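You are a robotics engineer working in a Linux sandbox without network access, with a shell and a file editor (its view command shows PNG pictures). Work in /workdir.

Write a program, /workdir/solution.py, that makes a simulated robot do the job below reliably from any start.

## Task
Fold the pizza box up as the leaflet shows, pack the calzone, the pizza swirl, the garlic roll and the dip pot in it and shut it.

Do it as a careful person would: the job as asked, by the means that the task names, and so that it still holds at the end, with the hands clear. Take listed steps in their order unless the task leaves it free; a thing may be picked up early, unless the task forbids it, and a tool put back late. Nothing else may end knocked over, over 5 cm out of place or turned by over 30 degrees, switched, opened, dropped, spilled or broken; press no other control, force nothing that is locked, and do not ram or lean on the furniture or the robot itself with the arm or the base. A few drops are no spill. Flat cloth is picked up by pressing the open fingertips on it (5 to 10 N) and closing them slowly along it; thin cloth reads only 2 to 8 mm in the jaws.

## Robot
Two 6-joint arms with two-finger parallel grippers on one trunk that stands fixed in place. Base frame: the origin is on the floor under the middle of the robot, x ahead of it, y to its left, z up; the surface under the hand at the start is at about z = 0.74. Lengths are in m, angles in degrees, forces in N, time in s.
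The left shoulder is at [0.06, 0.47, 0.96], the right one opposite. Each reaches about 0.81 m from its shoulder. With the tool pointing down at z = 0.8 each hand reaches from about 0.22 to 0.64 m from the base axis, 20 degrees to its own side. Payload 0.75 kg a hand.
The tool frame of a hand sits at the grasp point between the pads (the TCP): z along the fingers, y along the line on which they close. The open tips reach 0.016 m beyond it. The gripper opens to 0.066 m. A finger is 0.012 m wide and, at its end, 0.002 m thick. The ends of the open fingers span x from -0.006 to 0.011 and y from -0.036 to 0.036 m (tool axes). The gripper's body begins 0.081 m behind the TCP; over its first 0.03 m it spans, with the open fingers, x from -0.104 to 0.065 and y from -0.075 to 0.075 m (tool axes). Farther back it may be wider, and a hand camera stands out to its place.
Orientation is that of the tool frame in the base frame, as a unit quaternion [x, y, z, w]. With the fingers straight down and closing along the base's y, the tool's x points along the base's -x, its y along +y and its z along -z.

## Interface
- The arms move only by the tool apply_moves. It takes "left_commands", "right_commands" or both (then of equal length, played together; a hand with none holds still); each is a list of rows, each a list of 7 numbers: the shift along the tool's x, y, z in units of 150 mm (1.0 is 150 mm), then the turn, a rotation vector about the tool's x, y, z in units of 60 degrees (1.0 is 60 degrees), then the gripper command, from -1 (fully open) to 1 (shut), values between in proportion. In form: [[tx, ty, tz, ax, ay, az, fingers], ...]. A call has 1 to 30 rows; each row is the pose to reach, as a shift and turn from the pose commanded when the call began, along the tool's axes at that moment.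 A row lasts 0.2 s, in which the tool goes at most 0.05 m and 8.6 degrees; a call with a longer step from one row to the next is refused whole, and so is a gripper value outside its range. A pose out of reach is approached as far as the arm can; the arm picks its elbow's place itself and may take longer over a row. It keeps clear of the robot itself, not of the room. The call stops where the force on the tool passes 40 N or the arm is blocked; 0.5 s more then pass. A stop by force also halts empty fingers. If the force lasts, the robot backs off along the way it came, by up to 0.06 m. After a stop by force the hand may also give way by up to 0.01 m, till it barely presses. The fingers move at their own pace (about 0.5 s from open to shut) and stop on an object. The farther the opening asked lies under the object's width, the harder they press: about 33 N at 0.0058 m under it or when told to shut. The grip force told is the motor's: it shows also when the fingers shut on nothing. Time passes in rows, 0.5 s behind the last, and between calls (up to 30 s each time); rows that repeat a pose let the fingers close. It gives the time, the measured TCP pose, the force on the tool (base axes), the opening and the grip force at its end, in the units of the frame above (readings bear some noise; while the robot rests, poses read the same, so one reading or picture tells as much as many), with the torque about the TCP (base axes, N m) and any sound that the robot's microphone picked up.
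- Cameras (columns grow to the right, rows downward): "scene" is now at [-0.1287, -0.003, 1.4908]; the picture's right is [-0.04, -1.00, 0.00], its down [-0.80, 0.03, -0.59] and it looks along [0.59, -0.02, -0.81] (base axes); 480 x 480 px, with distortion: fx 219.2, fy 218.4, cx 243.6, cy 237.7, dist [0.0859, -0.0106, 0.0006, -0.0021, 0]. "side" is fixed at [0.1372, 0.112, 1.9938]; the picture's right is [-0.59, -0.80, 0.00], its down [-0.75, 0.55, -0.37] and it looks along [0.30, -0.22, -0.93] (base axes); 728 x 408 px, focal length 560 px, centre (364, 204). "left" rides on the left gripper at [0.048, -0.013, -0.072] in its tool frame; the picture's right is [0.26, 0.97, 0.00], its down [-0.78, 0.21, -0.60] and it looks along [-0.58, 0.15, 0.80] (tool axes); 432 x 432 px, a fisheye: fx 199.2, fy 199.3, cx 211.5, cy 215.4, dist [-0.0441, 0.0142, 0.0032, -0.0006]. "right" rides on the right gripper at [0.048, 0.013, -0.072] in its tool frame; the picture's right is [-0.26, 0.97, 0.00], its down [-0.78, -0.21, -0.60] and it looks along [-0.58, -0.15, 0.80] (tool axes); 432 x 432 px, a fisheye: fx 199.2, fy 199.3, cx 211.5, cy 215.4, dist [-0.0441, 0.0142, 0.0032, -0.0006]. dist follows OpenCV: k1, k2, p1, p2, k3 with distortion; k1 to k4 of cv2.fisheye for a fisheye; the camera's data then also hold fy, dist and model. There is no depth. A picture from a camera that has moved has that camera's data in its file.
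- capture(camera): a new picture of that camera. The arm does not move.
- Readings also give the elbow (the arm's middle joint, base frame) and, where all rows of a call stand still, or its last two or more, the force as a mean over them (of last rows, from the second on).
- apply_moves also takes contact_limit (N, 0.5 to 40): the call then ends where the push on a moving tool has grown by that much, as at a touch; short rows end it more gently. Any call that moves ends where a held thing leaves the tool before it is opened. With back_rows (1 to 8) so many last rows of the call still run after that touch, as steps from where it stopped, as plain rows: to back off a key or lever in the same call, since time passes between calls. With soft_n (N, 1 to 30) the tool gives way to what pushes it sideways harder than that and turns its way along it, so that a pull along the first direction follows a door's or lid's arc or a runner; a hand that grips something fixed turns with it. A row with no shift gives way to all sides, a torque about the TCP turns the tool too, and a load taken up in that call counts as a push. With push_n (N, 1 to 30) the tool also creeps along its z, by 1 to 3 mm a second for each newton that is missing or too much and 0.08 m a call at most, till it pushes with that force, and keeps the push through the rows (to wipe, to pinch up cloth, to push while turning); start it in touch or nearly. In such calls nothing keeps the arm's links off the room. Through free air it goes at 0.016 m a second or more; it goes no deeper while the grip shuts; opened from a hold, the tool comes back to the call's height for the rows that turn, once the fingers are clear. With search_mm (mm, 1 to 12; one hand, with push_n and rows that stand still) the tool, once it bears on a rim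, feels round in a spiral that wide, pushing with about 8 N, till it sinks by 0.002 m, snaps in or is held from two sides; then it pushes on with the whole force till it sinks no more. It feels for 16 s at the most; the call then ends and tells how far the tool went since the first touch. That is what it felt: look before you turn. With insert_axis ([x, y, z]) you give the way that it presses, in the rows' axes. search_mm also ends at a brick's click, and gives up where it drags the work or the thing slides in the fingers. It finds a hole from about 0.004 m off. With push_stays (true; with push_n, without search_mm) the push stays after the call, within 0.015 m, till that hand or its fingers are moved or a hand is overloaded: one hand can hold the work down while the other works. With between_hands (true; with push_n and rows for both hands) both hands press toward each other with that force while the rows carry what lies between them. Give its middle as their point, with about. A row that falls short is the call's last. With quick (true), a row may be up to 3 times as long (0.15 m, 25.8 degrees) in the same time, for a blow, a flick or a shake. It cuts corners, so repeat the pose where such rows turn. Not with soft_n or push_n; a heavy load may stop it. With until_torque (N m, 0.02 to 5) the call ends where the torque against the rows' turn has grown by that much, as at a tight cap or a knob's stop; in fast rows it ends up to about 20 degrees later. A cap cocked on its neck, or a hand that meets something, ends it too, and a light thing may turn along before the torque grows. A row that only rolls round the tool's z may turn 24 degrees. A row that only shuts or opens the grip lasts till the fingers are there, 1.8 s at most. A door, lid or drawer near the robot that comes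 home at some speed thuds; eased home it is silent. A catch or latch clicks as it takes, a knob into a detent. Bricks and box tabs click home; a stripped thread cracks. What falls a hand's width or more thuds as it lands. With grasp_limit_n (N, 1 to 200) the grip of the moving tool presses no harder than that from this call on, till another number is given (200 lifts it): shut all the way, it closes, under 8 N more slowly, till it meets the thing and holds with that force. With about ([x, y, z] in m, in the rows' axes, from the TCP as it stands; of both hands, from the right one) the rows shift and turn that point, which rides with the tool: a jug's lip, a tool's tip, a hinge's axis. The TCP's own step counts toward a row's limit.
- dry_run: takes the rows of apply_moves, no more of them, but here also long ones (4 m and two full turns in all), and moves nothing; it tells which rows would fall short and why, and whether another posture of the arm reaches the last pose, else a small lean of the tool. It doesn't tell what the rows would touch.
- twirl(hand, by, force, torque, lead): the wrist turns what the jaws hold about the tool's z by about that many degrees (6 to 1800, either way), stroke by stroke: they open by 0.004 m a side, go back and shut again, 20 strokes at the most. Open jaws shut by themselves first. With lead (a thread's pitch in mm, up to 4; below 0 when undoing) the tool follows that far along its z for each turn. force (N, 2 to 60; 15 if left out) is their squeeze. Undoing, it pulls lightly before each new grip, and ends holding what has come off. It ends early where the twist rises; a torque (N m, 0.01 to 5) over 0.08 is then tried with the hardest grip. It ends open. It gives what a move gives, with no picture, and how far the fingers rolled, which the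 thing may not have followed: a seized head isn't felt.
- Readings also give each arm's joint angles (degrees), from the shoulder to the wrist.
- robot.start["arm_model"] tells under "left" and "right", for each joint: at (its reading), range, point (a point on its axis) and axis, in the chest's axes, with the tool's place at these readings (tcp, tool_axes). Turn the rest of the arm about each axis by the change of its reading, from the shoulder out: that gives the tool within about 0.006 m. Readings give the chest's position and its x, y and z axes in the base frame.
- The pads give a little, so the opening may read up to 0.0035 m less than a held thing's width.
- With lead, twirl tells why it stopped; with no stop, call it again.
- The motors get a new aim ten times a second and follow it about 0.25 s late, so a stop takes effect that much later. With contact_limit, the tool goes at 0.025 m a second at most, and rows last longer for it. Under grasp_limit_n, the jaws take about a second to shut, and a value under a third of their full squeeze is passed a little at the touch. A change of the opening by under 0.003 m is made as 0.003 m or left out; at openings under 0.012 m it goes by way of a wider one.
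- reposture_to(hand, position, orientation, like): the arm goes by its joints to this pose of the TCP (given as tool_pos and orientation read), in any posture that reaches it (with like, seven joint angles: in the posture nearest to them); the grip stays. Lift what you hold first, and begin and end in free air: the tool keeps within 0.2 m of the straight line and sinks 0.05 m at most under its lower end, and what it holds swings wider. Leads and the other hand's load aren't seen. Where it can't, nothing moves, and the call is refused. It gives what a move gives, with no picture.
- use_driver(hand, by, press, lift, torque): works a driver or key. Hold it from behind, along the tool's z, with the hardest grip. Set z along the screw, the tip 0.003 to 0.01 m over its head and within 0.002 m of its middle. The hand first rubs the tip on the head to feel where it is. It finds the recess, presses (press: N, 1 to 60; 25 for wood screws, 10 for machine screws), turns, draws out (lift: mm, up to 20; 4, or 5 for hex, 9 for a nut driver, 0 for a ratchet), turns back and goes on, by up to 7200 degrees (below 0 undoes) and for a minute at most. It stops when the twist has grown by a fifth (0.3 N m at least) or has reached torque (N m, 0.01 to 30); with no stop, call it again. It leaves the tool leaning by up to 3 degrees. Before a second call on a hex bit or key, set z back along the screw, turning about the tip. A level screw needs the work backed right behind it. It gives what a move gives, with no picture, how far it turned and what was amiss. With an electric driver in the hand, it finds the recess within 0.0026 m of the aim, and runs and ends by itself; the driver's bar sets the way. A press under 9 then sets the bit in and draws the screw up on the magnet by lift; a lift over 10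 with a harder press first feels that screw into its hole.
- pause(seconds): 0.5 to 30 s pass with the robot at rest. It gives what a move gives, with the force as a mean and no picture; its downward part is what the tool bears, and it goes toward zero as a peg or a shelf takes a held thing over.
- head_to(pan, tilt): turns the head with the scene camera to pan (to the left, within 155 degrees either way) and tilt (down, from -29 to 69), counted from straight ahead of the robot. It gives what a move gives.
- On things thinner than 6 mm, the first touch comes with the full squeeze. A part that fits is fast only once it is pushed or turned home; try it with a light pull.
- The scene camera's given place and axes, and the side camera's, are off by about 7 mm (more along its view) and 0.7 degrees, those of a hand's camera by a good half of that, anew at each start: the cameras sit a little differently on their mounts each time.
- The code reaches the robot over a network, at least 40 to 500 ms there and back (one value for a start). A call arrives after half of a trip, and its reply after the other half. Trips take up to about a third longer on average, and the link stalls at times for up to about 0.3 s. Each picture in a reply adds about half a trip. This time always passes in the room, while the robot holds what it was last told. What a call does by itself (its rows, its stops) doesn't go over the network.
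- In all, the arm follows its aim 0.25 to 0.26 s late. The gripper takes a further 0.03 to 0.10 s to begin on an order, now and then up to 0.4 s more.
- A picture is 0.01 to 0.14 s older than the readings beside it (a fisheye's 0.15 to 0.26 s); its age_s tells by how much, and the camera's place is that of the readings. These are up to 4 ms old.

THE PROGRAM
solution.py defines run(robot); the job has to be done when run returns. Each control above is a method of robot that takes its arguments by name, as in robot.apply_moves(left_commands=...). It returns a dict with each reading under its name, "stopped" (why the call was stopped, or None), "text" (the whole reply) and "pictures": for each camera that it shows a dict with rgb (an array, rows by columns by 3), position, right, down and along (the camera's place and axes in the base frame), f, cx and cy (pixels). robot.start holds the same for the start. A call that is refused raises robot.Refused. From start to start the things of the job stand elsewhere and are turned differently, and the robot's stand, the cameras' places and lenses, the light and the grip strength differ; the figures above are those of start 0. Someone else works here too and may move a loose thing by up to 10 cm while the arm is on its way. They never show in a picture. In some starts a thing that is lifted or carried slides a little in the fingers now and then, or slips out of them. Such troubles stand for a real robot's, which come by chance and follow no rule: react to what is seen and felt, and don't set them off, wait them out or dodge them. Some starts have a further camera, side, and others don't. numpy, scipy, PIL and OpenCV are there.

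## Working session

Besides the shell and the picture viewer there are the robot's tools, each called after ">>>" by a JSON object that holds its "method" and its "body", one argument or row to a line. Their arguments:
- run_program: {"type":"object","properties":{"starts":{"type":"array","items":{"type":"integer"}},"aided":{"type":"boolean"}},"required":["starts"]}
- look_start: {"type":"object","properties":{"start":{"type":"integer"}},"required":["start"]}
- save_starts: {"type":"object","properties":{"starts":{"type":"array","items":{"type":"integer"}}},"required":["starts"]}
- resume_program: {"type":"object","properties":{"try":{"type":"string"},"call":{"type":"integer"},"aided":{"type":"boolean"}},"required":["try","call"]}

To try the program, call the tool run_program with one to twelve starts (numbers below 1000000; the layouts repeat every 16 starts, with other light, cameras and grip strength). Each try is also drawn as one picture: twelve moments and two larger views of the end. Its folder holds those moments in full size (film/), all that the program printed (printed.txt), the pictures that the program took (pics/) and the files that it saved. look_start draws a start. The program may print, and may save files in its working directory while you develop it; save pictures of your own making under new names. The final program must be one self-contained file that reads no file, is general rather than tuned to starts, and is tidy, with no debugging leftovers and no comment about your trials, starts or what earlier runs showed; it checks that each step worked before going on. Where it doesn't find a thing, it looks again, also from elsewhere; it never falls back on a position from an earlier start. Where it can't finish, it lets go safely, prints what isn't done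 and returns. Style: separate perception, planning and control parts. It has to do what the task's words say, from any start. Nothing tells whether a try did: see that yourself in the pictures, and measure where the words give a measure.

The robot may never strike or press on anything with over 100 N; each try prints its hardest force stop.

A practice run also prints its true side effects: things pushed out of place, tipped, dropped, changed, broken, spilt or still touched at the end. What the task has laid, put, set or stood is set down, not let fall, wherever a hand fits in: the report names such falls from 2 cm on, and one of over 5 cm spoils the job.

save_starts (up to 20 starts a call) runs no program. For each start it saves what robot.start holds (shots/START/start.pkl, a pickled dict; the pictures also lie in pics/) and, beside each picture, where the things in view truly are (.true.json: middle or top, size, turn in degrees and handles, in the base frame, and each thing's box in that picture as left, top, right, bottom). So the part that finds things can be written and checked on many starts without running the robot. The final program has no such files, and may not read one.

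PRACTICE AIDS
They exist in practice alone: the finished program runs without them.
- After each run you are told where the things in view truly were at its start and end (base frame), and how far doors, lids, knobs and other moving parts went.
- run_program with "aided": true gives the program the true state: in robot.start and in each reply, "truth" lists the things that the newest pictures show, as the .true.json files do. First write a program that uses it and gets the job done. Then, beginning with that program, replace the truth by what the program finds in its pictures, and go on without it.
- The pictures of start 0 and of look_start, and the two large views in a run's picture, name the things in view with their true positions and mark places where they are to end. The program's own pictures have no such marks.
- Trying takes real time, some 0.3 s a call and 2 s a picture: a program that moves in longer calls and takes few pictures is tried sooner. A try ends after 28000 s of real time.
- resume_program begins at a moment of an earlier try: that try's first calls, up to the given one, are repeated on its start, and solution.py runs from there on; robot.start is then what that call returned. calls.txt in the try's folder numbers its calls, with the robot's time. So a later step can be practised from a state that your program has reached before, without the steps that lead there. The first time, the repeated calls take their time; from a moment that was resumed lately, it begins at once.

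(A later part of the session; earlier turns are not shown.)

View /tmp/side0.png

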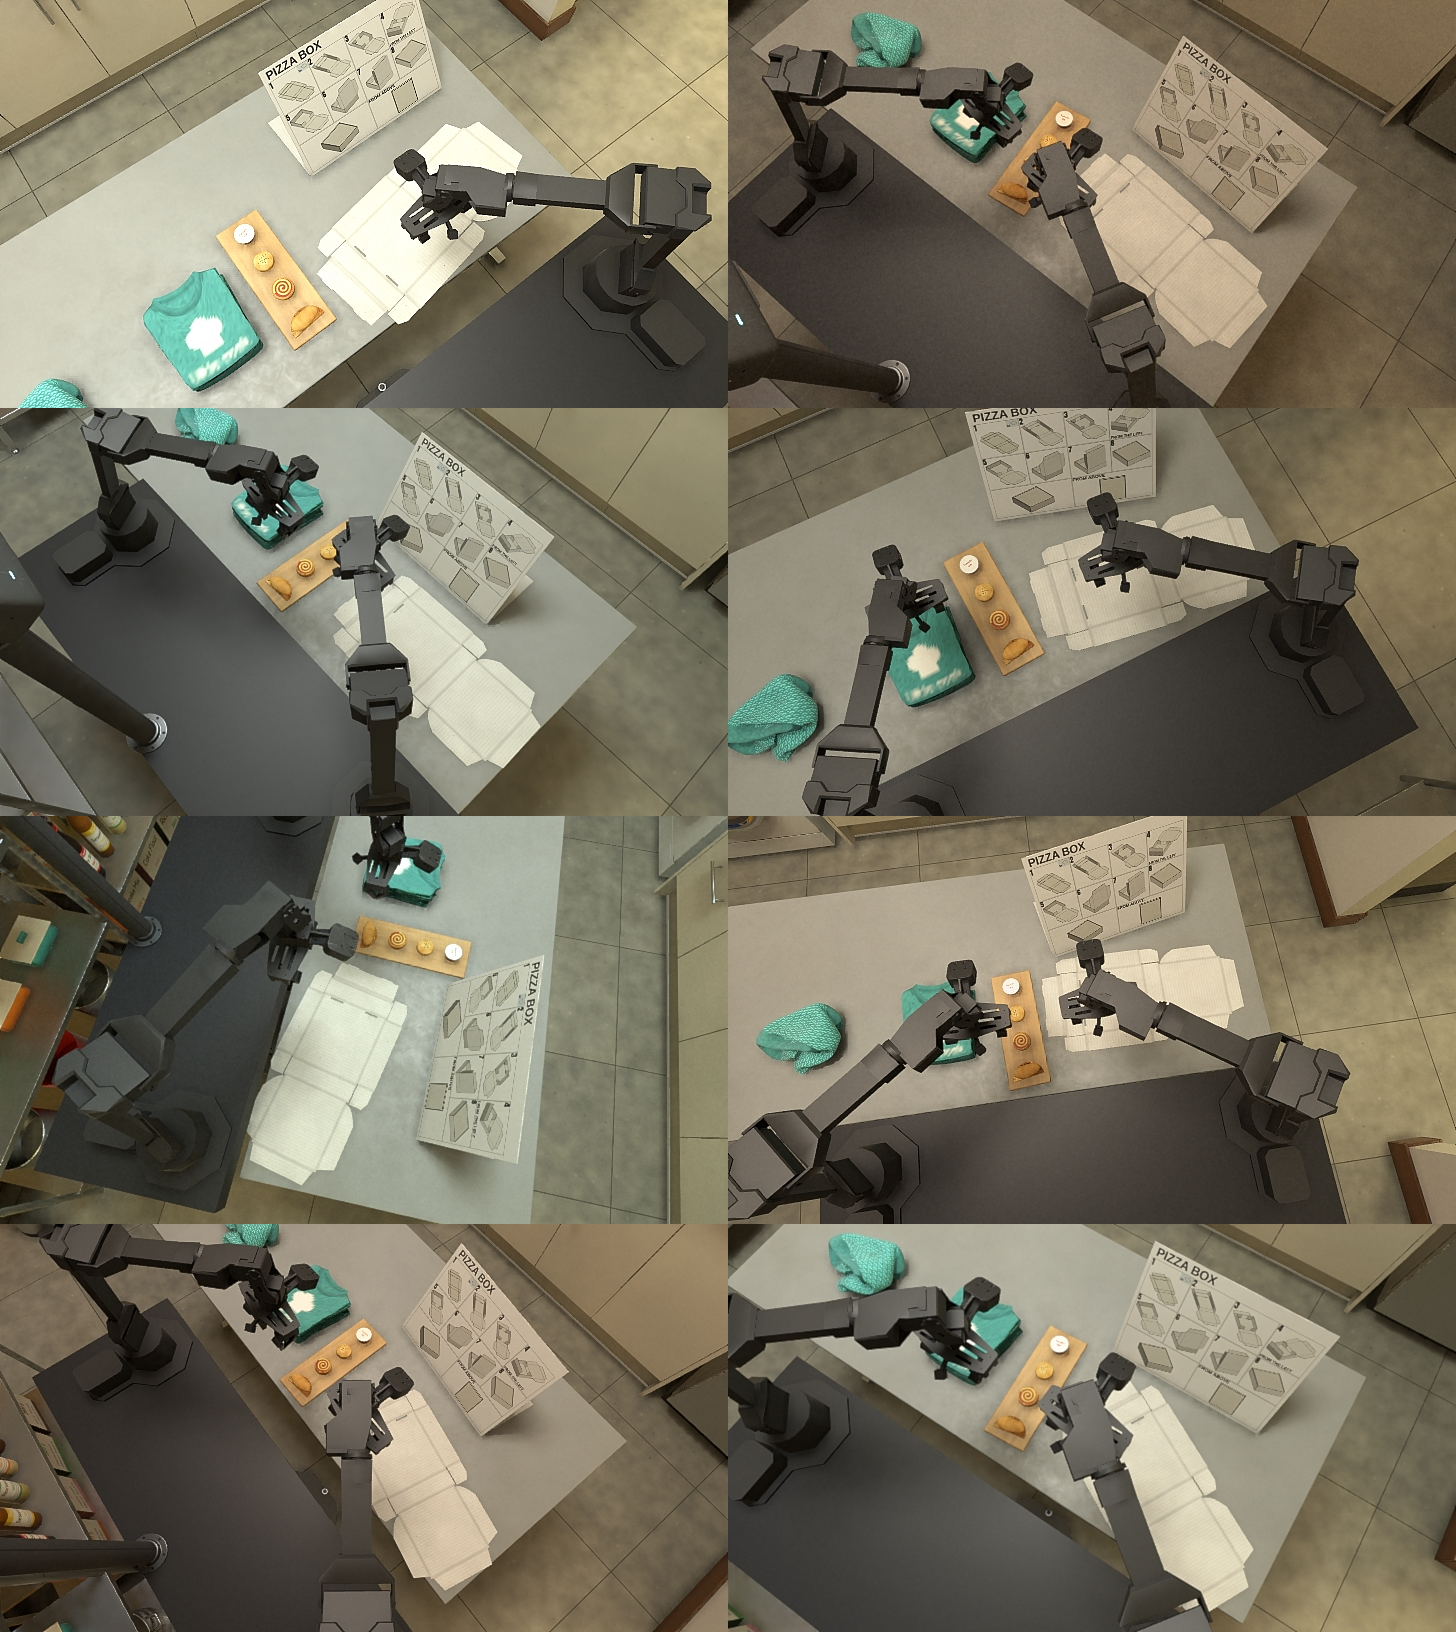

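View /tmp/side1.png

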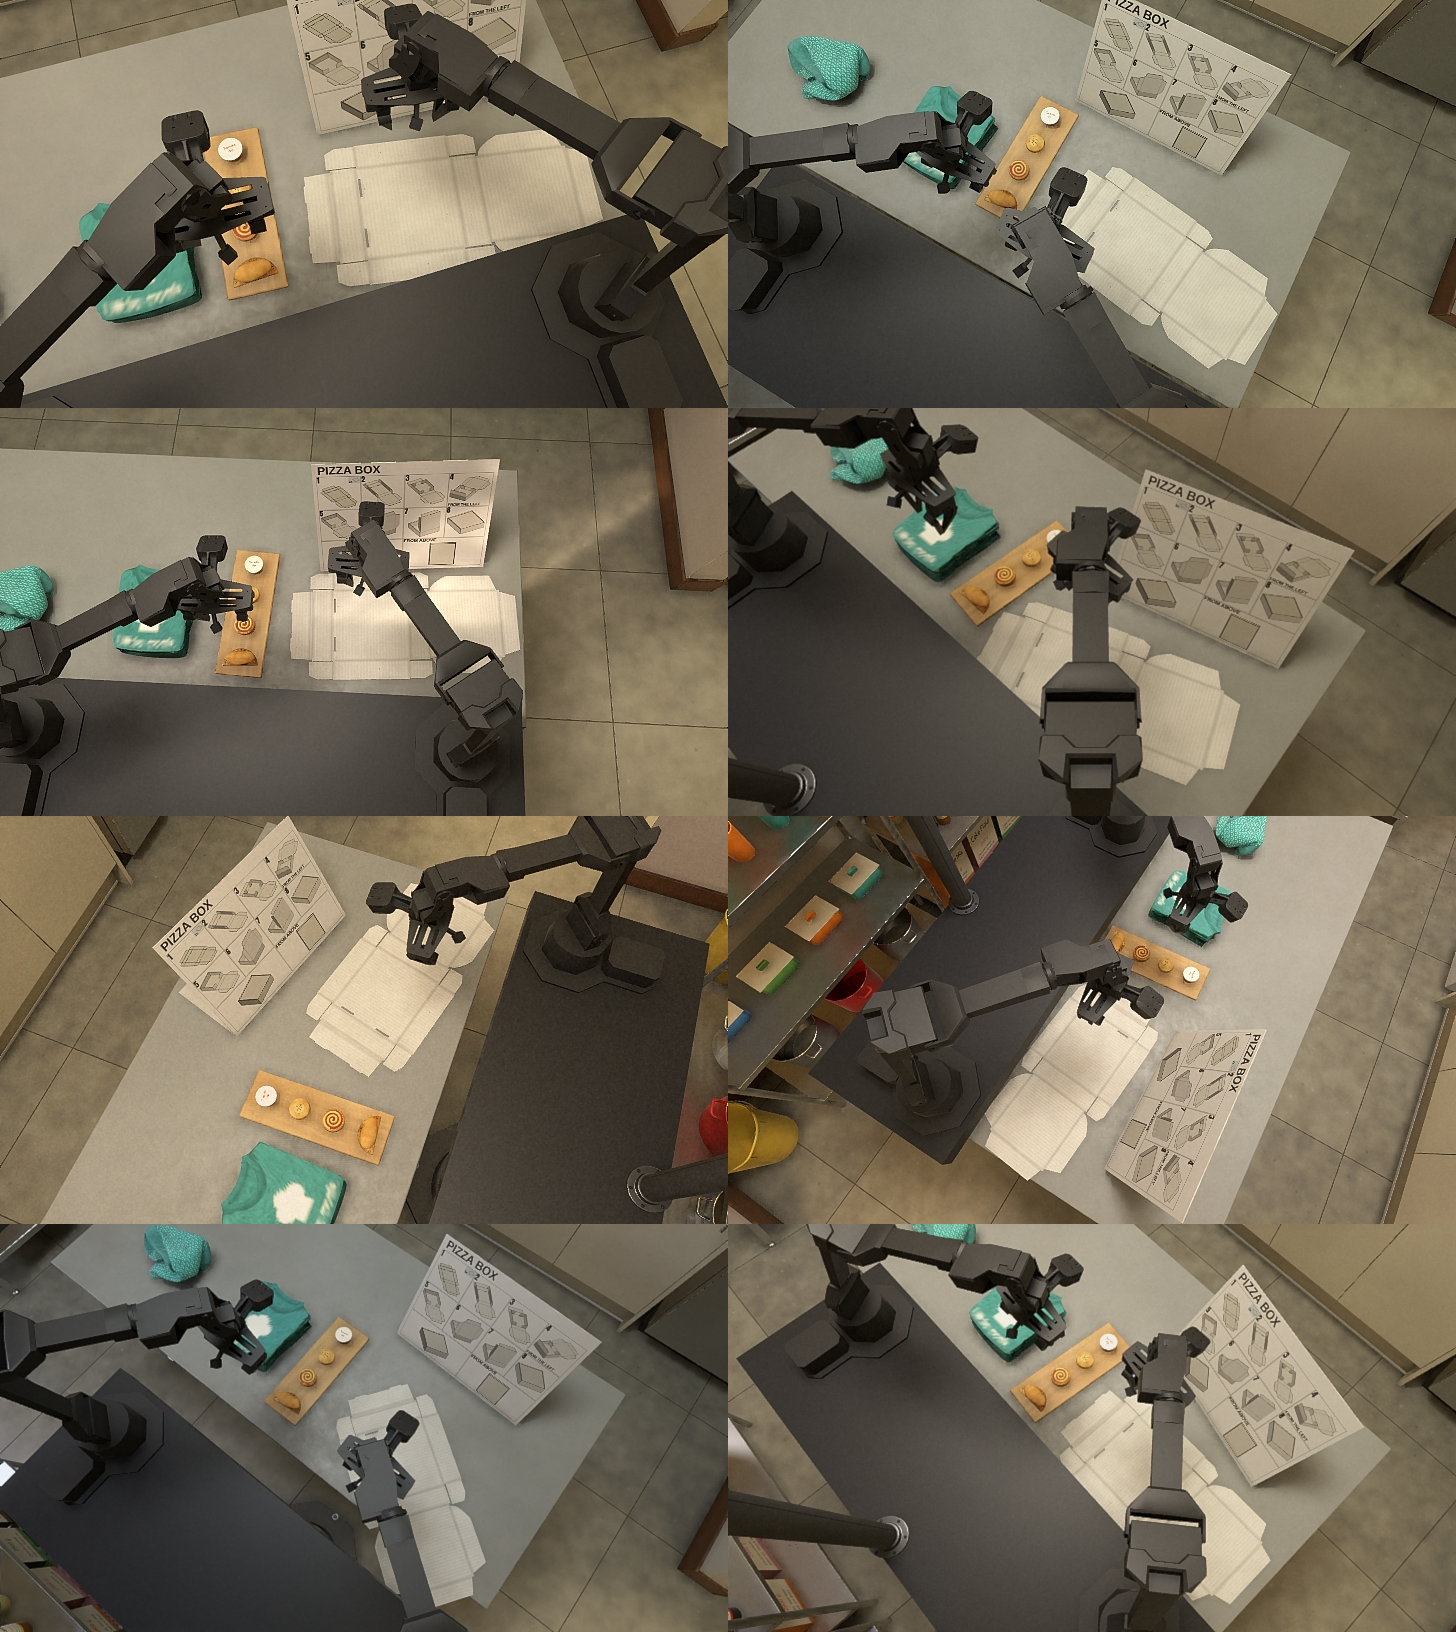

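View /tmp/scene.png

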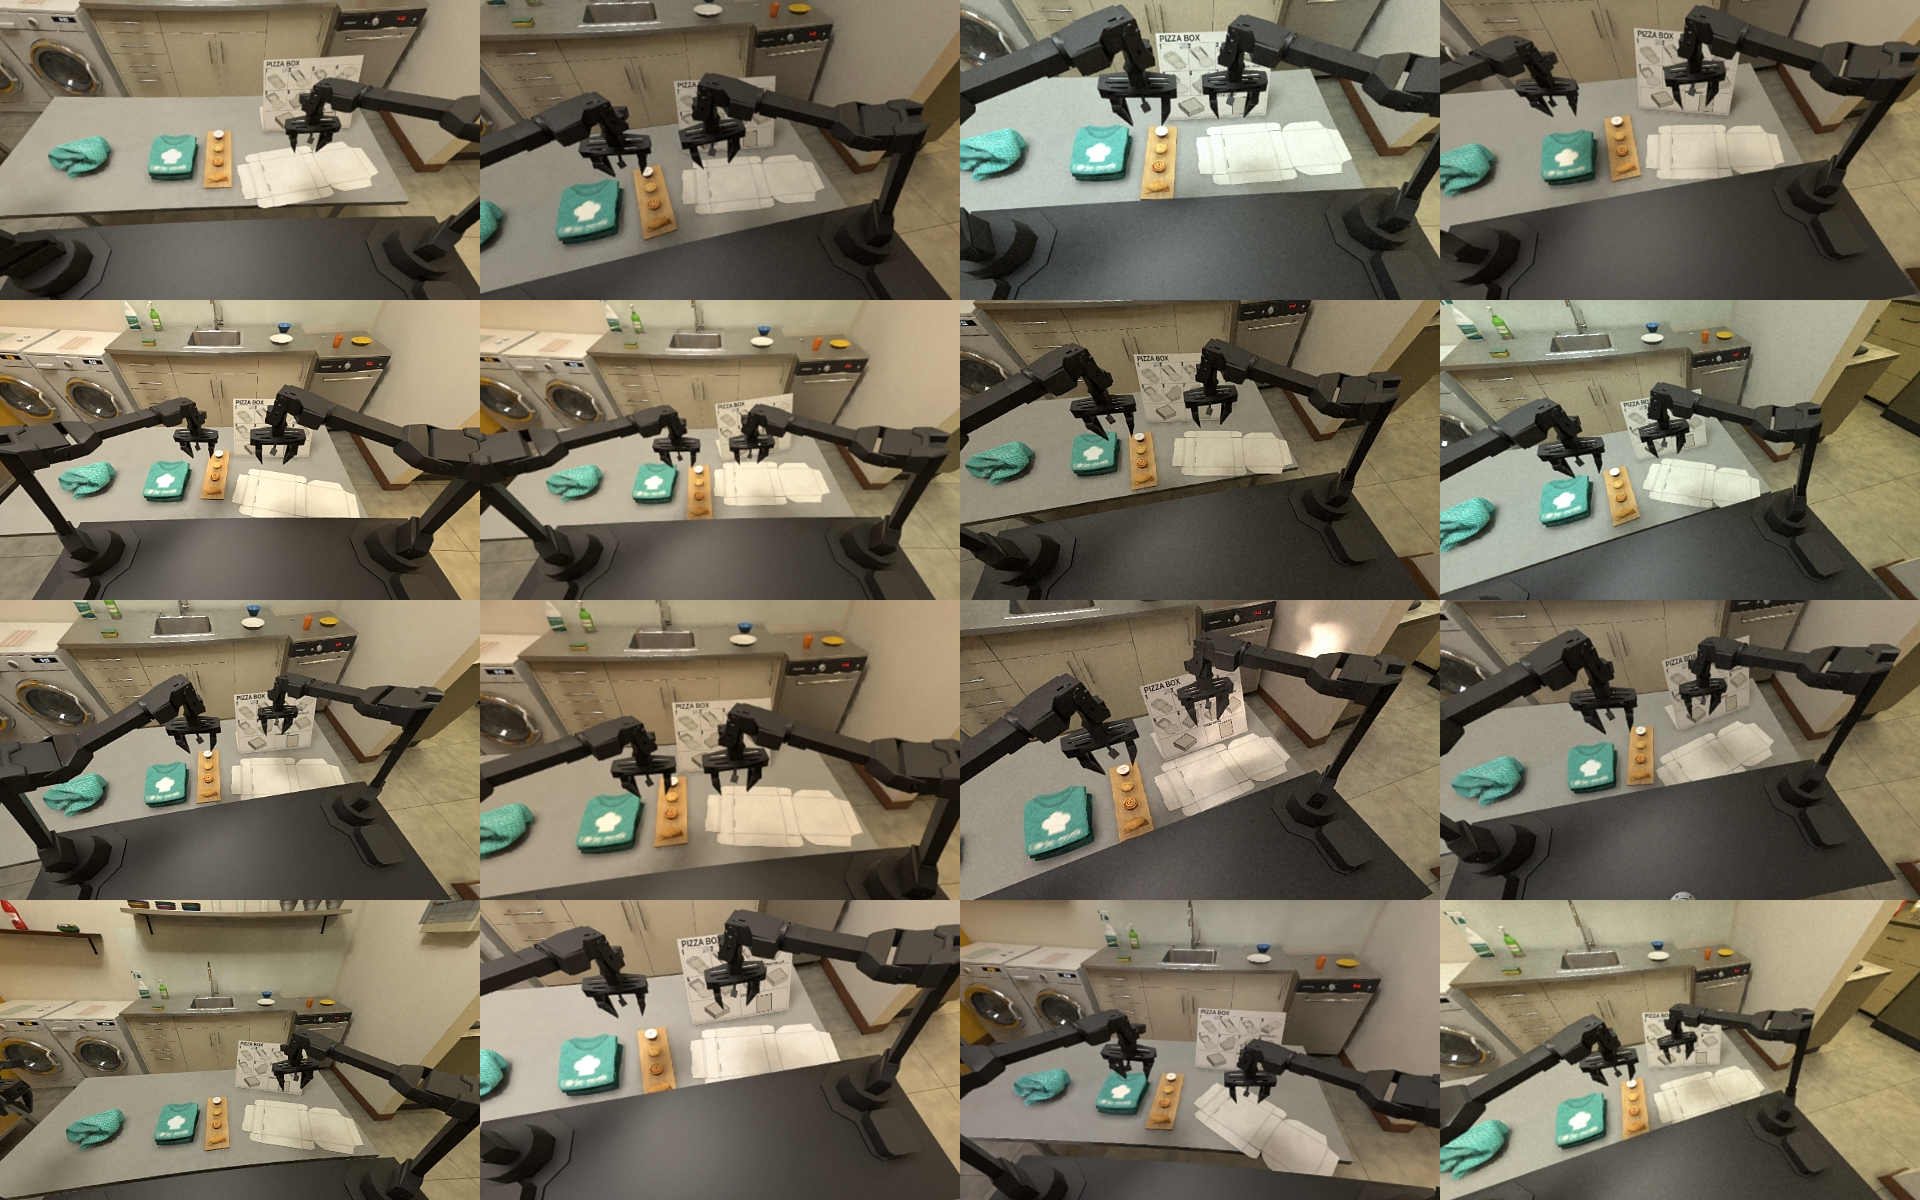

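```bash
cd /workdir; python3 -c "
import json, numpy as np
allT={}
for i in range(16):
    T={}
    for c in ['scene','side','left','right']:
        for t in json.load(open(f'shots/{i}/pics/000_{c}.true.json'))['things']: T[t['name']]=t
    b=T['pizza box']; 
    c=np.array(b['centre']); 
    p=np.array(T['pizza box inner wall']['pivot'])-np.array(T['pizza box back wall']['pivot']) if 'pizza box inner wall' in T and 'pizza box back wall' in T else None
    yaw=np.arctan2(p[1],p[0])-np.pi/2 if p is not None else np.radians(b['yaw']+180)
    R=np.array([[np.cos(yaw),-np.sin(yaw),0],[np.sin(yaw),np.cos(yaw),0],[0,0,1]])
    print(i,np.degrees(yaw),b['yaw'])
    for n,t in T.items():
        if 'pivot' in t:
            allT.setdefault(n,[]).append(np.r_[R.T@(np.array(t['pivot'])-c),R.T@(np.array(t['centre'])-c),R.T@(np.array(t.get('handles',[c])[0])-c),R.T@np.array(t['axis'])])
        elif 'top' in t:
            allT.setdefault(n,[]).append(np.r_[R.T@(np.array(t['top'])-c)])
np.set_printoptions(precision=4,suppress=True,linewidth=200)
for n,v in allT.items(): print(n,len(v),np.mean(v,0))
import pickle
for i in range(16):
    s=pickle.load(open(f'shots/{i}/start.pkl','rb'))
    p=s['pictures']['scene']
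    print(i,s['head pan, tilt'],p['position'],p['f'],p.get('dist'),p['rgb'].shape,s['chest position'],s['left_tool_pos'],s['right_tool_pos'],s['pictures']['left']['f'],s['pictures']['left']['rgb'].shape)
"
```

```text
0 9.766679395772691 -170.0
1 353.0 173.0
2 1.3859178508121839 -179.0
3 -9.766679395772705 170.0
4 348.0 168.0
5 359.0 179.0
6 -11.173838241814725 169.0
7 -28.425992243091006 151.0
8 -9.500241315337295 171.0
9 352.0 172.0
10 3.4612538779541633 -176.0
11 19.82499507913105 -160.0
12 -14.03624346792647 166.0
13 355.0 175.0
14 324.0 144.0
15 0.2310301168954732 -180.0
pizza box inside 16 [ 0.0001 -0.0016  0.002 ]
pizza box right side 16 [-0.0915  0.0001  0.     -0.1156  0.0001  0.      0.      0.      0.     -0.0007  1.0009  0.    ]
pizza box right back ear 10 [-0.1161 -0.0931  0.     -0.1153 -0.1201  0.     -0.1111 -0.1405  0.     -1.     -0.0014  0.    ]
pizza box right front ear 14 [-0.1162  0.0931  0.     -0.1154  0.1224  0.     -0.1111  0.1452  0.      1.0008  0.0009  0.    ]
pizza box back wall 11 [ 0.0002 -0.0965  0.      0.0001 -0.1207  0.      0.      0.      0.     -1.0011 -0.0007  0.    ]
pizza box front wall 16 [0.0001 0.0966 0.     0.0001 0.1208 0.     0.     0.     0.     1.0009 0.0007 0.    ]
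pizza box wall top 16 [0.0001 0.1447 0.     0.0002 0.148  0.     0.     0.     0.     1.0009 0.0007 0.    ]
pizza box left side 10 [ 0.0915  0.      0.      0.1157  0.      0.      0.      0.      0.      0.0008 -1.0009  0.    ]
pizza box inner wall 15 [0.0003 0.1513 0.     0.0002 0.175  0.     0.0002 0.1907 0.     1.0013 0.0003 0.    ]
pizza box left back ear 6 [ 0.1166 -0.0934  0.      0.1154 -0.1204  0.      0.106  -0.1407  0.     -1.0004 -0.0019  0.    ]
pizza box left front ear 9 [0.1165 0.0931 0.     0.1159 0.1223 0.     0.1061 0.1451 0.     1.0016 0.0006 0.    ]
pizza box left lid wing 1 [ 0.0869 -0.2365  0.      0.1058 -0.2401  0.      0.1189 -0.2512  0.      0.001  -0.9996  0.    ]
pizza box right lid wing 1 [-0.0854 -0.2363  0.     -0.1039 -0.2399  0.     -0.117  -0.2507  0.     -0.0069  0.9962  0.    ]
pizza box lid 1 [ 0.0008 -0.144   0.      0.002  -0.2359  0.      0.      0.      0.     -0.9962 -0.0069  0.    ]
0 [-2.2, 53.7] [-0.1287 -0.003   1.4908] 219.2 [ 0.0859 -0.0106  0.0006 -0.0021  0.    ] (480, 480, 3) [0.0, 0.0001, 0.96] [0.3444, 0.6966, 1.0642] [0.357, -0.2162, 0.9712] 199.2 (432, 432, 3)
1 [-14.1, 50.0] [-0.1273 -0.02    1.4958] 233.6 [ 0.0859 -0.0106  0.0006 -0.0021  0.    ] (480, 480, 3) [-0.0001, -0.0, 0.96] [0.3271, 0.1357, 1.0239] [0.2736, -0.0915, 1.0578] 199.2 (432, 432, 3)
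2 [-3.6, 58.8] [-0.1349 -0.0046  1.4839] 234.2 [ 0.0859 -0.0106  0.0006 -0.0021  0.    ] (480, 480, 3) [-0.0001, -0.0001, 0.9601] [0.2734, 0.0955, 1.0624] [0.3336, -0.113, 1.0174] 199.2 (432, 432, 3)
3 [-10.9, 61.7] [-0.1397 -0.0129  1.4804] 213.3 [ 0.0859 -0.0106  0.0006 -0.0021  0.    ] (480, 480, 3) [-0.0001, -0.0002, 0.9602] [0.4446, 0.2661, 0.9652] [0.3233, -0.1411, 1.0519] 199.2 (432, 432, 3)
4 [-1.0, 53.0] [-0.1279 -0.0014  1.4917] 176.7 [ 0.0859 -0.0106  0.0006 -0.0021  0.    ] (480, 480, 3) [-0.0, 0.0, 0.96] [0.3813, 0.169, 0.9815] [0.2725, -0.0951, 1.0671] 199.2 (432, 432, 3)
5 [-1.8, 52.3] [-0.1272 -0.0024  1.4927] 177.0 [ 0.0859 -0.0106  0.0006 -0.0021  0.    ] (480, 480, 3) [-0.0001, -0.0001, 0.96] [0.3221, 0.1463, 0.9995] [0.335, -0.109, 0.9997] 199.2 (432, 432, 3)
6 [-10.5, 59.1] [-0.1364 -0.0131  1.4836] 191.0 [ 0.0859 -0.0106  0.0006 -0.0021  0.    ] (480, 480, 3) [0.0001, 0.0001, 0.96] [0.3176, 0.1561, 1.0573] [0.3319, -0.1206, 1.0499] 199.2 (432, 432, 3)
7 [-18.0, 51.5] [-0.1303 -0.0249  1.4937] 183.6 [ 0.0859 -0.0106  0.0006 -0.0021  0.    ] (480, 480, 3) [0.0, -0.0, 0.96] [0.3246, 0.1415, 1.0485] [0.3325, -0.1176, 1.0517] 199.2 (432, 432, 3)
8 [-10.0, 56.0] [-0.1326 -0.0131  1.4876] 170.5 [ 0.0859 -0.0106  0.0006 -0.0021  0.    ] (480, 480, 3) [0.0001, -0.0, 0.96] [0.2832, 0.0605, 1.0618] [0.4007, -0.2367, 0.9825] 199.2 (432, 432, 3)
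9 [-7.4, 45.6] [-0.1212 -0.0111  1.5024] 234.6 [ 0.0859 -0.0106  0.0006 -0.0021  0.    ] (480, 480, 3) [0.0002, 0.0001, 0.9599] [0.3287, 0.1302, 1.0044] [0.2758, -0.0842, 1.05] 199.2 (432, 432, 3)
10 [-22.3, 54.3] [-0.1352 -0.0294  1.4899] 224.0 [ 0.0859 -0.0106  0.0006 -0.0021  0.    ] (480, 480, 3) [-0.0001, 0.0, 0.96] [0.2868, 0.0339, 1.0467] [0.367, -0.2501, 1.038] 199.2 (432, 432, 3)
11 [-11.4, 61.5] [-0.1395 -0.0136  1.4807] 188.5 [ 0.0859 -0.0106  0.0006 -0.0021  0.    ] (480, 480, 3) [-0.0, -0.0002, 0.9599] [0.2758, 0.0873, 1.0593] [0.3742, -0.1842, 0.9834] 199.2 (432, 432, 3)
12 [-5.6, 39.7] [-0.1159 -0.0089  1.5116] 171.6 [ 0.0859 -0.0106  0.0006 -0.0021  0.    ] (480, 480, 3) [0.0001, 0.0001, 0.9601] [0.3569, 0.6792, 1.0497] [0.349, -0.2294, 1.0709] 199.2 (432, 432, 3)
13 [-11.1, 62.5] [-0.1407 -0.0129  1.4795] 223.3 [ 0.0859 -0.0106  0.0006 -0.0021  0.    ] (480, 480, 3) [0.0001, 0.0002, 0.9602] [0.3795, 0.1743, 0.9791] [0.327, -0.1322, 1.0131] 199.2 (432, 432, 3)
14 [3.7, 44.1] [-0.1194  0.0057  1.5045] 215.6 [ 0.0859 -0.0106  0.0006 -0.0021  0.    ] (480, 480, 3) [0.0, -0.0, 0.9601] [0.3648, 0.2703, 1.03] [0.3393, -0.0927, 0.9681] 199.2 (432, 432, 3)
15 [-18.1, 50.2] [-0.129  -0.0255  1.4955] 172.5 [ 0.0859 -0.0106  0.0006 -0.0021  0.    ] (480, 480, 3) [0.0001, -0.0001, 0.9599] [0.2833, 0.0594, 1.0519] [0.3793, -0.1729, 0.988] 199.2 (432, 432, 3)
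```

```bash
mkdir -p /workdir/dev; cd /workdir; cat > solution.py <<'EOF'
import numpy as np, os, sys, json
from scipy.spatial.transform import Rotation as Rot
def run(robot):
    print(os.getcwd(), os.listdir('.'), os.path.exists('/workdir/dev'), sys.version, os.cpu_count())
    print([m for m in dir(robot) if not m.startswith('_')])
    s=robot.start
    print(s.keys())
    print([t['name'] for t in s['truth']] if isinstance(s['truth'],list) else s['truth'])
    cp={h:np.array(s[h+'_tool_pos']) for h in ('left','right')}
    cR={h:Rot.from_quat(s[h+'_orientation']) for h in ('left','right')}
    def go(h,p,R,g=-1):
        d=cR[h].inv().apply(np.array(p)-cp[h]); rv=(cR[h].inv()*R).as_rotvec()
        n=int(max(np.ceil(np.linalg.norm(d)/0.03),np.ceil(np.degrees(np.linalg.norm(rv))/7),1))
        rows=[list(d*k/n/0.15)+list(np.degrees(rv)*k/n/60)+[g] for k in list(range(1,n+1))+[n,n]]
        r=robot.apply_moves(**{h+'_commands':rows})
        cp[h]=np.array(p); cR[h]=R
        print(p, r['text'], r.keys(), r['pictures'].keys())
        return r
    D=Rot.from_quat([0,1,0,0])
    R=Rot.from_euler('y',-40,degrees=True)*D
    go('right',[0.55,-0.3,0.93],R)
    r=robot.capture(camera='right'); print(r.keys(), r['text'])
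    for y in (-0.22,-0.32,-0.42):
        go('right',[0.70,y,0.90],R)
        robot.capture(camera='right')
    go('right',[0.4,-0.3,0.88],D)
    robot.capture(camera='right')
    robot.capture(camera='side')
    r=robot.capture(camera='scene')
    print(json.dumps(r['truth']))
EOF
```

```text
(no output)
```

>>> {"method": "run_program", "body": {
  "starts": [0],
  "aided": true
}}

```text
start 0: the program ran to its end; ended at 19 s after 12 calls; force stops 0; side effects: none; picture: runs/002_start0/film.png
truly, at the start (base frame, m): pizza box middle [0.423, -0.202, 0.741], turned -170.0 degrees; calzone middle [0.406, 0.088, 0.762], turned -84.0 degrees; pizza box inside top [0.424, -0.204, 0.743], turned -170.0 degrees; pizza swirl middle [0.486, 0.088, 0.76], turned -50.0 degrees; garlic roll middle [0.566, 0.088, 0.762], turned -90.0 degrees; dip pot middle [0.644, 0.089, 0.762], turned -80.0 degrees; pizza box right side middle [0.309, -0.221, 0.741], turned to 0.0 degrees (shut 90.0, open 0.0); pizza box right back ear middle [0.33, -0.34, 0.741], turned to 0.0 degrees (shut 90.0, open 0.0); pizza box right front ear middle [0.289, -0.101, 0.741], turned to -0.0 degrees (shut 90.0, open 0.0); pizza box back wall middle [0.444, -0.321, 0.741], turned to -0.0 degrees (shut 90.0, open 0.0); pizza box front wall middle [0.403, -0.083, 0.741], turned to -0.0 degrees (shut 90.0, open 0.0); pizza box wall top middle [0.399, -0.056, 0.741], turned to -0.0 degrees (shut 90.0, open 0.0); pizza box left side middle [0.538, -0.183, 0.741], turned to 0.0 degrees (shut 90.0, open 0.0); pizza box inner wall middle [0.394, -0.03, 0.741], turned to 0.0 degrees (shut 90.0, open 0.0); pizza box left back ear middle [0.557, -0.302, 0.741], turned to 0.0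 degrees (shut 90.0, open 0.0); pizza box left front ear middle [0.517, -0.062, 0.741], turned to -0.0 degrees (shut 90.0, open 0.0)
truly, at the end (base frame, m): pizza box middle [0.423, -0.202, 0.741], turned -170.0 degrees; calzone middle [0.406, 0.088, 0.762], turned -84.0 degrees; pizza box inside top [0.424, -0.204, 0.743], turned -170.0 degrees; pizza swirl middle [0.486, 0.088, 0.76], turned -50.0 degrees; garlic roll middle [0.566, 0.088, 0.762], turned -90.0 degrees; dip pot middle [0.644, 0.089, 0.762], turned -80.0 degrees; pizza box back wall middle [0.444, -0.321, 0.741], turned to -0.0 degrees (shut 90.0, open 0.0); pizza box right back ear middle [0.33, -0.34, 0.741], turned to 0.0 degrees (shut 90.0, open 0.0); pizza box right side middle [0.309, -0.221, 0.741], turned to 0.0 degrees (shut 90.0, open 0.0); pizza box lid middle [0.463, -0.435, 0.741], turned to 0.0 degrees (shut 90.0, open 0.0); pizza box left back ear middle [0.557, -0.302, 0.741], turned to 0.0 degrees (shut 90.0, open 0.0); pizza box right lid wing middle [0.359, -0.456, 0.741], turned to 0.0 degrees (shut 90.0, open 0.0); pizza box left side middle [0.538, -0.183, 0.741], turned to 0.0 degrees (shut 90.0, open 0.0); pizza box left lid wing middle [0.568, -0.421, 0.741], turned to 0.0 degrees (shut 90.0, open 0.0); pizza box front wall middle [0.403, -0.083, 0.741], turned to -0.0 degrees (shut 90.0, open 0.0); pizza box right front ear middle [0.289, -0.101, 0.741], turned to -0.0 degrees (shut 90.0, open 0.0)
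truly, parts that move: pizza box right side turns from 90 (shut) to 0 (open) degrees: 0 at the start, 0 to 0 on the way, 0 at the end; pizza box right back ear turns from 90 (shut) to 0 (open) degrees: 0 at the start, 0 to 0 on the way, 0 at the end; pizza box right front ear turns from 90 (shut) to 0 (open) degrees: -0 at the start, -0 to -0 on the way, -0 at the end; pizza box back wall turns from 90 (shut) to 0 (open) degrees: -0 at the start, -0 to -0 on the way, -0 at the end; pizza box front wall turns from 90 (shut) to 0 (open) degrees: -0 at the start, -0 to -0 on the way, -0 at the end; pizza box wall top turns from 90 (shut) to 0 (open) degrees: -0 at the start, -0 to -0 on the way, -0 at the end; pizza box left side turns from 90 (shut) to 0 (open) degrees: 0 at the start, 0 to 0 on the way, 0 at the end; pizza box inner wall turns from 90 (shut) to 0 (open) degrees: 0 at the start, 0 to 0 on the way, 0 at the end
: [0.156, 0.156], "yaw": -170.0}, {"name": "pizza swirl", "centre": [0.486, 0.088, 0.76], "size": [0.051, 0.051, 0.02], "yaw": -50.0, "tilt": 0, "foot_top_z": [0.75, 0.77]}, {"name": "garlic roll", "centre": [0.566, 0.088, 0.762], "size": [0.049, 0.049, 0.024], "yaw": -90.0, "tilt": 0, "foot_top_z": [0.75, 0.774]}, {"name": "dip pot", "centre": [0.644, 0.089, 0.762], "size": [0.047, 0.047, 0.024], "yaw": -80.0, "tilt": 0, "foot_top_z": [0.75, 0.774]}, {"name": "pizza box back wall", "centre": [0.444, -0.321, 0.741], "moves": "turns", "axis": [-0.99, -0.17, 0.0], "pivot": [0.44, -0.297, 0.741], "now": -0.0, "shut_open": [90.0, 0.0]}, {"name": "pizza box right back ear", "centre": [0.33, -0.34, 0.741], "handles": [[0.337, -0.359, 0.741]], "moves": "turns", "axis": [-0.99, -0.17, 0.0], "pivot": [0.324, -0.313, 0.741], "now": 0.0, "shut_open": [90.0, 0.0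]}, {"name": "pizza box right side", "centre": [0.309, -0.221, 0.741], "moves": "turns", "axis": [-0.17, 0.99, 0.0], "pivot": [0.333, -0.217, 0.741], "now": 0.0, "shut_open": [90.0, 0.0]}, {"name": "pizza box lid", "centre": [0.463, -0.435, 0.741], "moves": "turns", "axis": [-0.99, -0.17, 0.0], "pivot": [0.448, -0.345, 0.741], "now": 0.0, "shut_open": [90.0, 0.0]}, {"name": "pizza box left back ear", "centre": [0.557, -0.302, 0.741], "handles": [[0.551, -0.323, 0.741]], "moves": "turns", "axis": [-0.99, -0.17, 0.0], "pivot": [0.554, -0.275, 0.741], "now": 0.0, "shut_open": [90.0, 0.0]}, {"name": "pizza box right lid wing", "centre": [0.359, -0.456, 0.741], "handles": [[0.348, -0.469, 0.741]], "moves": "turns", "axis": [-0.17, 0.99, 0.0], "pivot": [0.377, -0.45, 0.741], "now": 0.0, "shut_open": [90.0, 0.0]}, {"name": "pizza box left side", "centre": [0.538, -0.183, 0.741], "moves": "turns", "axis": [0.17, -0.99, 0.0], "pivot": [0.514, -0.187, 0.741], "now": 0.0, "shut_open": [90.0, 0.0]}, {"name": "pizza box left lid wing", "centre": [0.568, -0.421, 0.741], "handles": [[0.582, -0.429, 0.741]], "moves": "turns", "axis": [0.17, -0.99, 0.0], "pivot": [0.549, -0.421, 0.741], "now": 0.0, "shut_open": [90.0, 0.0]}, {"name": "pizza box front wall", "centre": [0.403, -0.083, 0.741], "moves": "turns", "axis": [0.99, 0.17, 0.0], "pivot": [0.407, -0.107, 0.741], "now": -0.0, "shut_open": [90.0, 0.0]}, {"name": "pizza box right front ear", "centre": [0.289, -0.101, 0.741], "handles": [[0.29, -0.078, 0.741]], "moves": "turns", "axis": [0.99, 0.17, 0.0], "pivot": [0.293, -0.13, 0.741], "now": -0.0, "shut_open": [90.0, 0.0]}]
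```

```bash
cd /workdir; ls -R runs | head -60; cut -c1-400 runs/002_start0/printed.txt | head -70; cat runs/002_start0/calls.txt
```

```text
runs:
002_start0

runs/002_start0:
calls.txt
film
film.png
pics
printed.txt
solution.py

runs/002_start0/film:
00_0s.png
01_0s.png
02_6s.png
03_6s.png
04_12s.png
05_12s.png
06_18s.png
07_18s.png
08_18s.png
09_18s.png
10_19s.png
11_19s.png

runs/002_start0/pics:
000_left.json
000_left.png
000_right.json
000_right.png
000_scene.json
000_scene.png
000_side.json
000_side.png
002_right.json
002_right.png
005_right.json
005_right.png
007_right.json
007_right.png
010_right.json
010_right.png
012_right.json
012_right.png
013_side.json
013_side.png
015_scene.json
015_scene.png
/workdir/runs/002_start0 ['.link', 'solution.py', 'printed.txt', 'pics'] True 3.13.15 (main, Aug  5 2026, 12:25:43) [GCC 15.3.0] 2
['Refused', 'start']
dict_keys(['stopped', 'text', 'clock', 'left_tool_pos', 'left_orientation', 'left_ft_force', 'left_torque', 'left_grip_width', 'left_finger_force', 'left_joint angles', 'left_elbow', 'right_tool_pos', 'right_orientation', 'right_ft_force', 'right_torque', 'right_grip_width', 'right_finger_force', 'right_joint angles', 'right_elbow', 'chest position', 'chest axes', 'head pan, tilt', 'truth', 'pictu
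['pizza box', 'calzone', 'pizza box inside', 'pizza swirl', 'garlic roll', 'dip pot', 'pizza box right side', 'pizza box right back ear', 'pizza box right front ear', 'pizza box back wall', 'pizza box front wall', 'pizza box wall top', 'pizza box left side', 'pizza box inner wall', 'pizza box left back ear', 'pizza box left front ear']
[0.55, -0.3, 0.93] clock: 2.8
left_tool_pos: [0.3445, 0.6962, 1.0643]
left_orientation: [-0.001, 1.0, -0.01, -0.011]
left_ft_force: [-0.5, -0.9, -1.0]
left_mean force: [-0.12, -0.96, -1.2]
left_torque: [0.14, -0.06, 0.1]
left_grip_width: 0.066
left_finger_force: 0.1
left_joint angles: [-38.6, 1.9, 0.0, 87.0, 0.2, 92.8, -38.5]
left_elbow: [0.1142, 0.5129, 1.2581]
right_tool_pos: [0.5497, -0.2971, 0.9343]
right_orientation: [0.0, 0.939, 0.004, 0.344]
right_ft_force: [0.8, 1.0, 4.4]
right_mean force: [1.05, 0.39, 3.37]
right_torque: [-0.11, 0.11, -0.01]
right_grip_width: 0.066
right_finger_force: 0.1
right_joint angles: [25.4, 15.5, 0.0, 103.7, -35.1, 27.8, 51.9]
right_elbow: [0.184, -0.4109, 1.233]
right joints allow a turn about the tool's z of: [120.0, -220.0]
chest position: [0.0, 0.0001, 0.96]
chest axes: [[1.0, 0.0, 0.0], [0.0, 1.0, 0.0], [0.0, 0.0, 1.0]]
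head pan, tilt: [-2.2, 53.7] dict_keys(['stopped', 'text', 'clock', 'left_tool_pos', 'left_orientation', 'left_ft_force', 'left_mean force', 'left_torque', 'left_grip_width', 'left_finger_force', 'left_joint angles', 'left_elbow', 'right_tool_pos', 'right_orientation', 'right_ft_force', 'right_mean force', 'right_torque', 'right_grip_width', 'right_finger_force', 'right_joint angles', 'right_elbow
dict_keys(['stopped', 'text', 'taken', 'truth', 'pictures']) taken
[0.7, -0.22, 0.9] clock: 6.1
left_tool_pos: [0.3444, 0.6963, 1.0644]
left_orientation: [-0.002, 1.0, -0.011, -0.011]
left_ft_force: [-0.1, -0.6, -0.7]
left_mean force: [-0.28, -1.19, -0.93]
left_torque: [0.14, -0.05, 0.09]
left_grip_width: 0.066
left_finger_force: 0.0
left_joint angles: [-38.6, 1.9, 0.0, 87.0, 0.2, 92.9, -38.5]
left_elbow: [0.1142, 0.5129, 1.2581]
right_tool_pos: [0.7014, -0.2227, 0.8986]
right_orientation: [0.006, 0.942, 0.002, 0.336]
right_ft_force: [-18.4, -8.5, -0.2]
right_mean force: [-14.51, -7.22, -0.04]
right_torque: [0.06, -0.12, -0.03]
right_grip_width: 0.066
right_finger_force: 0.1
right_joint angles: [25.7, 52.5, 0.0, 45.7, -21.9, 47.6, 36.2]
right_elbow: [0.307, -0.351, 1.0962]
right joints allow a turn about the tool's z of: [140.0, -210.0]
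chest position: [0.0, 0.0001, 0.96]
chest axes: [[1.0, 0.0, 0.0], [0.0, 1.0, 0.0], [0.0, 0.0, 1.0]]
head pan, tilt: [-2.2, 53.7] dict_keys(['stopped', 'text', 'clock', 'left_tool_pos', 'left_orientation', 'left_ft_force', 'left_mean force', 'left_torque', 'left_grip_width', 'left_finger_force', 'left_joint angles', 'left_elbow', 'right_tool_pos', 'right_orientation', 'right_ft_force', 'right_mean force', 'right_torque', 'right_grip_width', 'right_finger_force', 'right_joint angles', 'right_elbow
[0.7, -0.32, 0.9] clock: 9.1
left_tool_pos: [0.3444, 0.6964, 1.0644]
left_orientation: [-0.002, 1.0, -0.011, -0.011]
left_ft_force: [-0.3, -0.6, -0.5]
left_mean force: [0.04, -1.03, -0.68]
left_torque: [0.09, -0.04, 0.08]
left_grip_width: 0.066
left_finger_force: 0.1
left_joint angles: [-38.6, 1.9, 0.0, 87.0, 0.2, 92.9, -38.5]
left_elbow: [0.1142, 0.5129, 1.2581]
right_tool_pos: [0.6996, -0.3193, 0.8836]
right_orientation: [0.003, 0.945, 0.001, 0.328]
right_ft_force: [16.3, 6.2, -2.9]
right_mean force: [15.79, 5.78, -2.82]
right_torque: [-0.05, 0.11, -0.14]
right_grip_width: 0.066
right_finger_force: 0.1
right_joint angles: [16.3, 44.3, 0.0, 63.7, -17.1, 36.1, 27.2]
right_elbow: [0.3019, -0.3989, 1.1331]
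1 2.8 s apply_moves
2 3.2 s capture
3 6.1 s apply_moves
4 6.7 s capture
5 9.1 s apply_moves
6 9.6 s capture
7 12.1 s apply_moves
8 12.5 s capture
9 16.4 s apply_moves
10 16.8 s capture
11 17.5 s capture
12 18.2 s capture
```

```bash
cd /workdir; cat > dev/mont.py <<'EOF'
import sys
from PIL import Image, ImageDraw
def mont(files,out,cols=3,scale=1.0,crop=None):
    ims=[]
    for f in files:
        im=Image.open(f).convert('RGB')
        if crop: im=im.crop(crop)
        im=im.resize((int(im.width*scale),int(im.height*scale)),Image.LANCZOS)
        ImageDraw.Draw(im).text((3,3),f.split('/')[-1],fill=(255,0,0))
        ims.append(im)
    w=max(i.width for i in ims);h=max(i.height for i in ims)
    rows=(len(ims)+cols-1)//cols
    W=Image.new('RGB',(w*min(cols,len(ims)),h*rows))
    for k,im in enumerate(ims): W.paste(im,((k%cols)*w,(k//cols)*h))
    W.save(out)
if __name__=='__main__':
    import argparse
    a=argparse.ArgumentParser(); a.add_argument('files',nargs='+'); a.add_argument('-o',default='/tmp/m.png'); a.add_argument('-c',type=int,default=3); a.add_argument('-s',type=float,default=1); a.add_argument('--crop')
    a=a.parse_args(); mont(a.files,a.o,a.c,a.s,tuple(map(int,a.crop.split(','))) if a.crop else None)
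EOF
python3 -c "
from PIL import Image
P='runs/002_start0/pics/'
for n in ['002','005','007','010']:
    Image.open(P+n+'_right.png').rotate(180).save(f'/tmp/r{n}.png')
"
python3 dev/mont.py /tmp/r002.png /tmp/r005.png /tmp/r007.png /tmp/r010.png -c 2 -s 2
```

```text
(no output)
```

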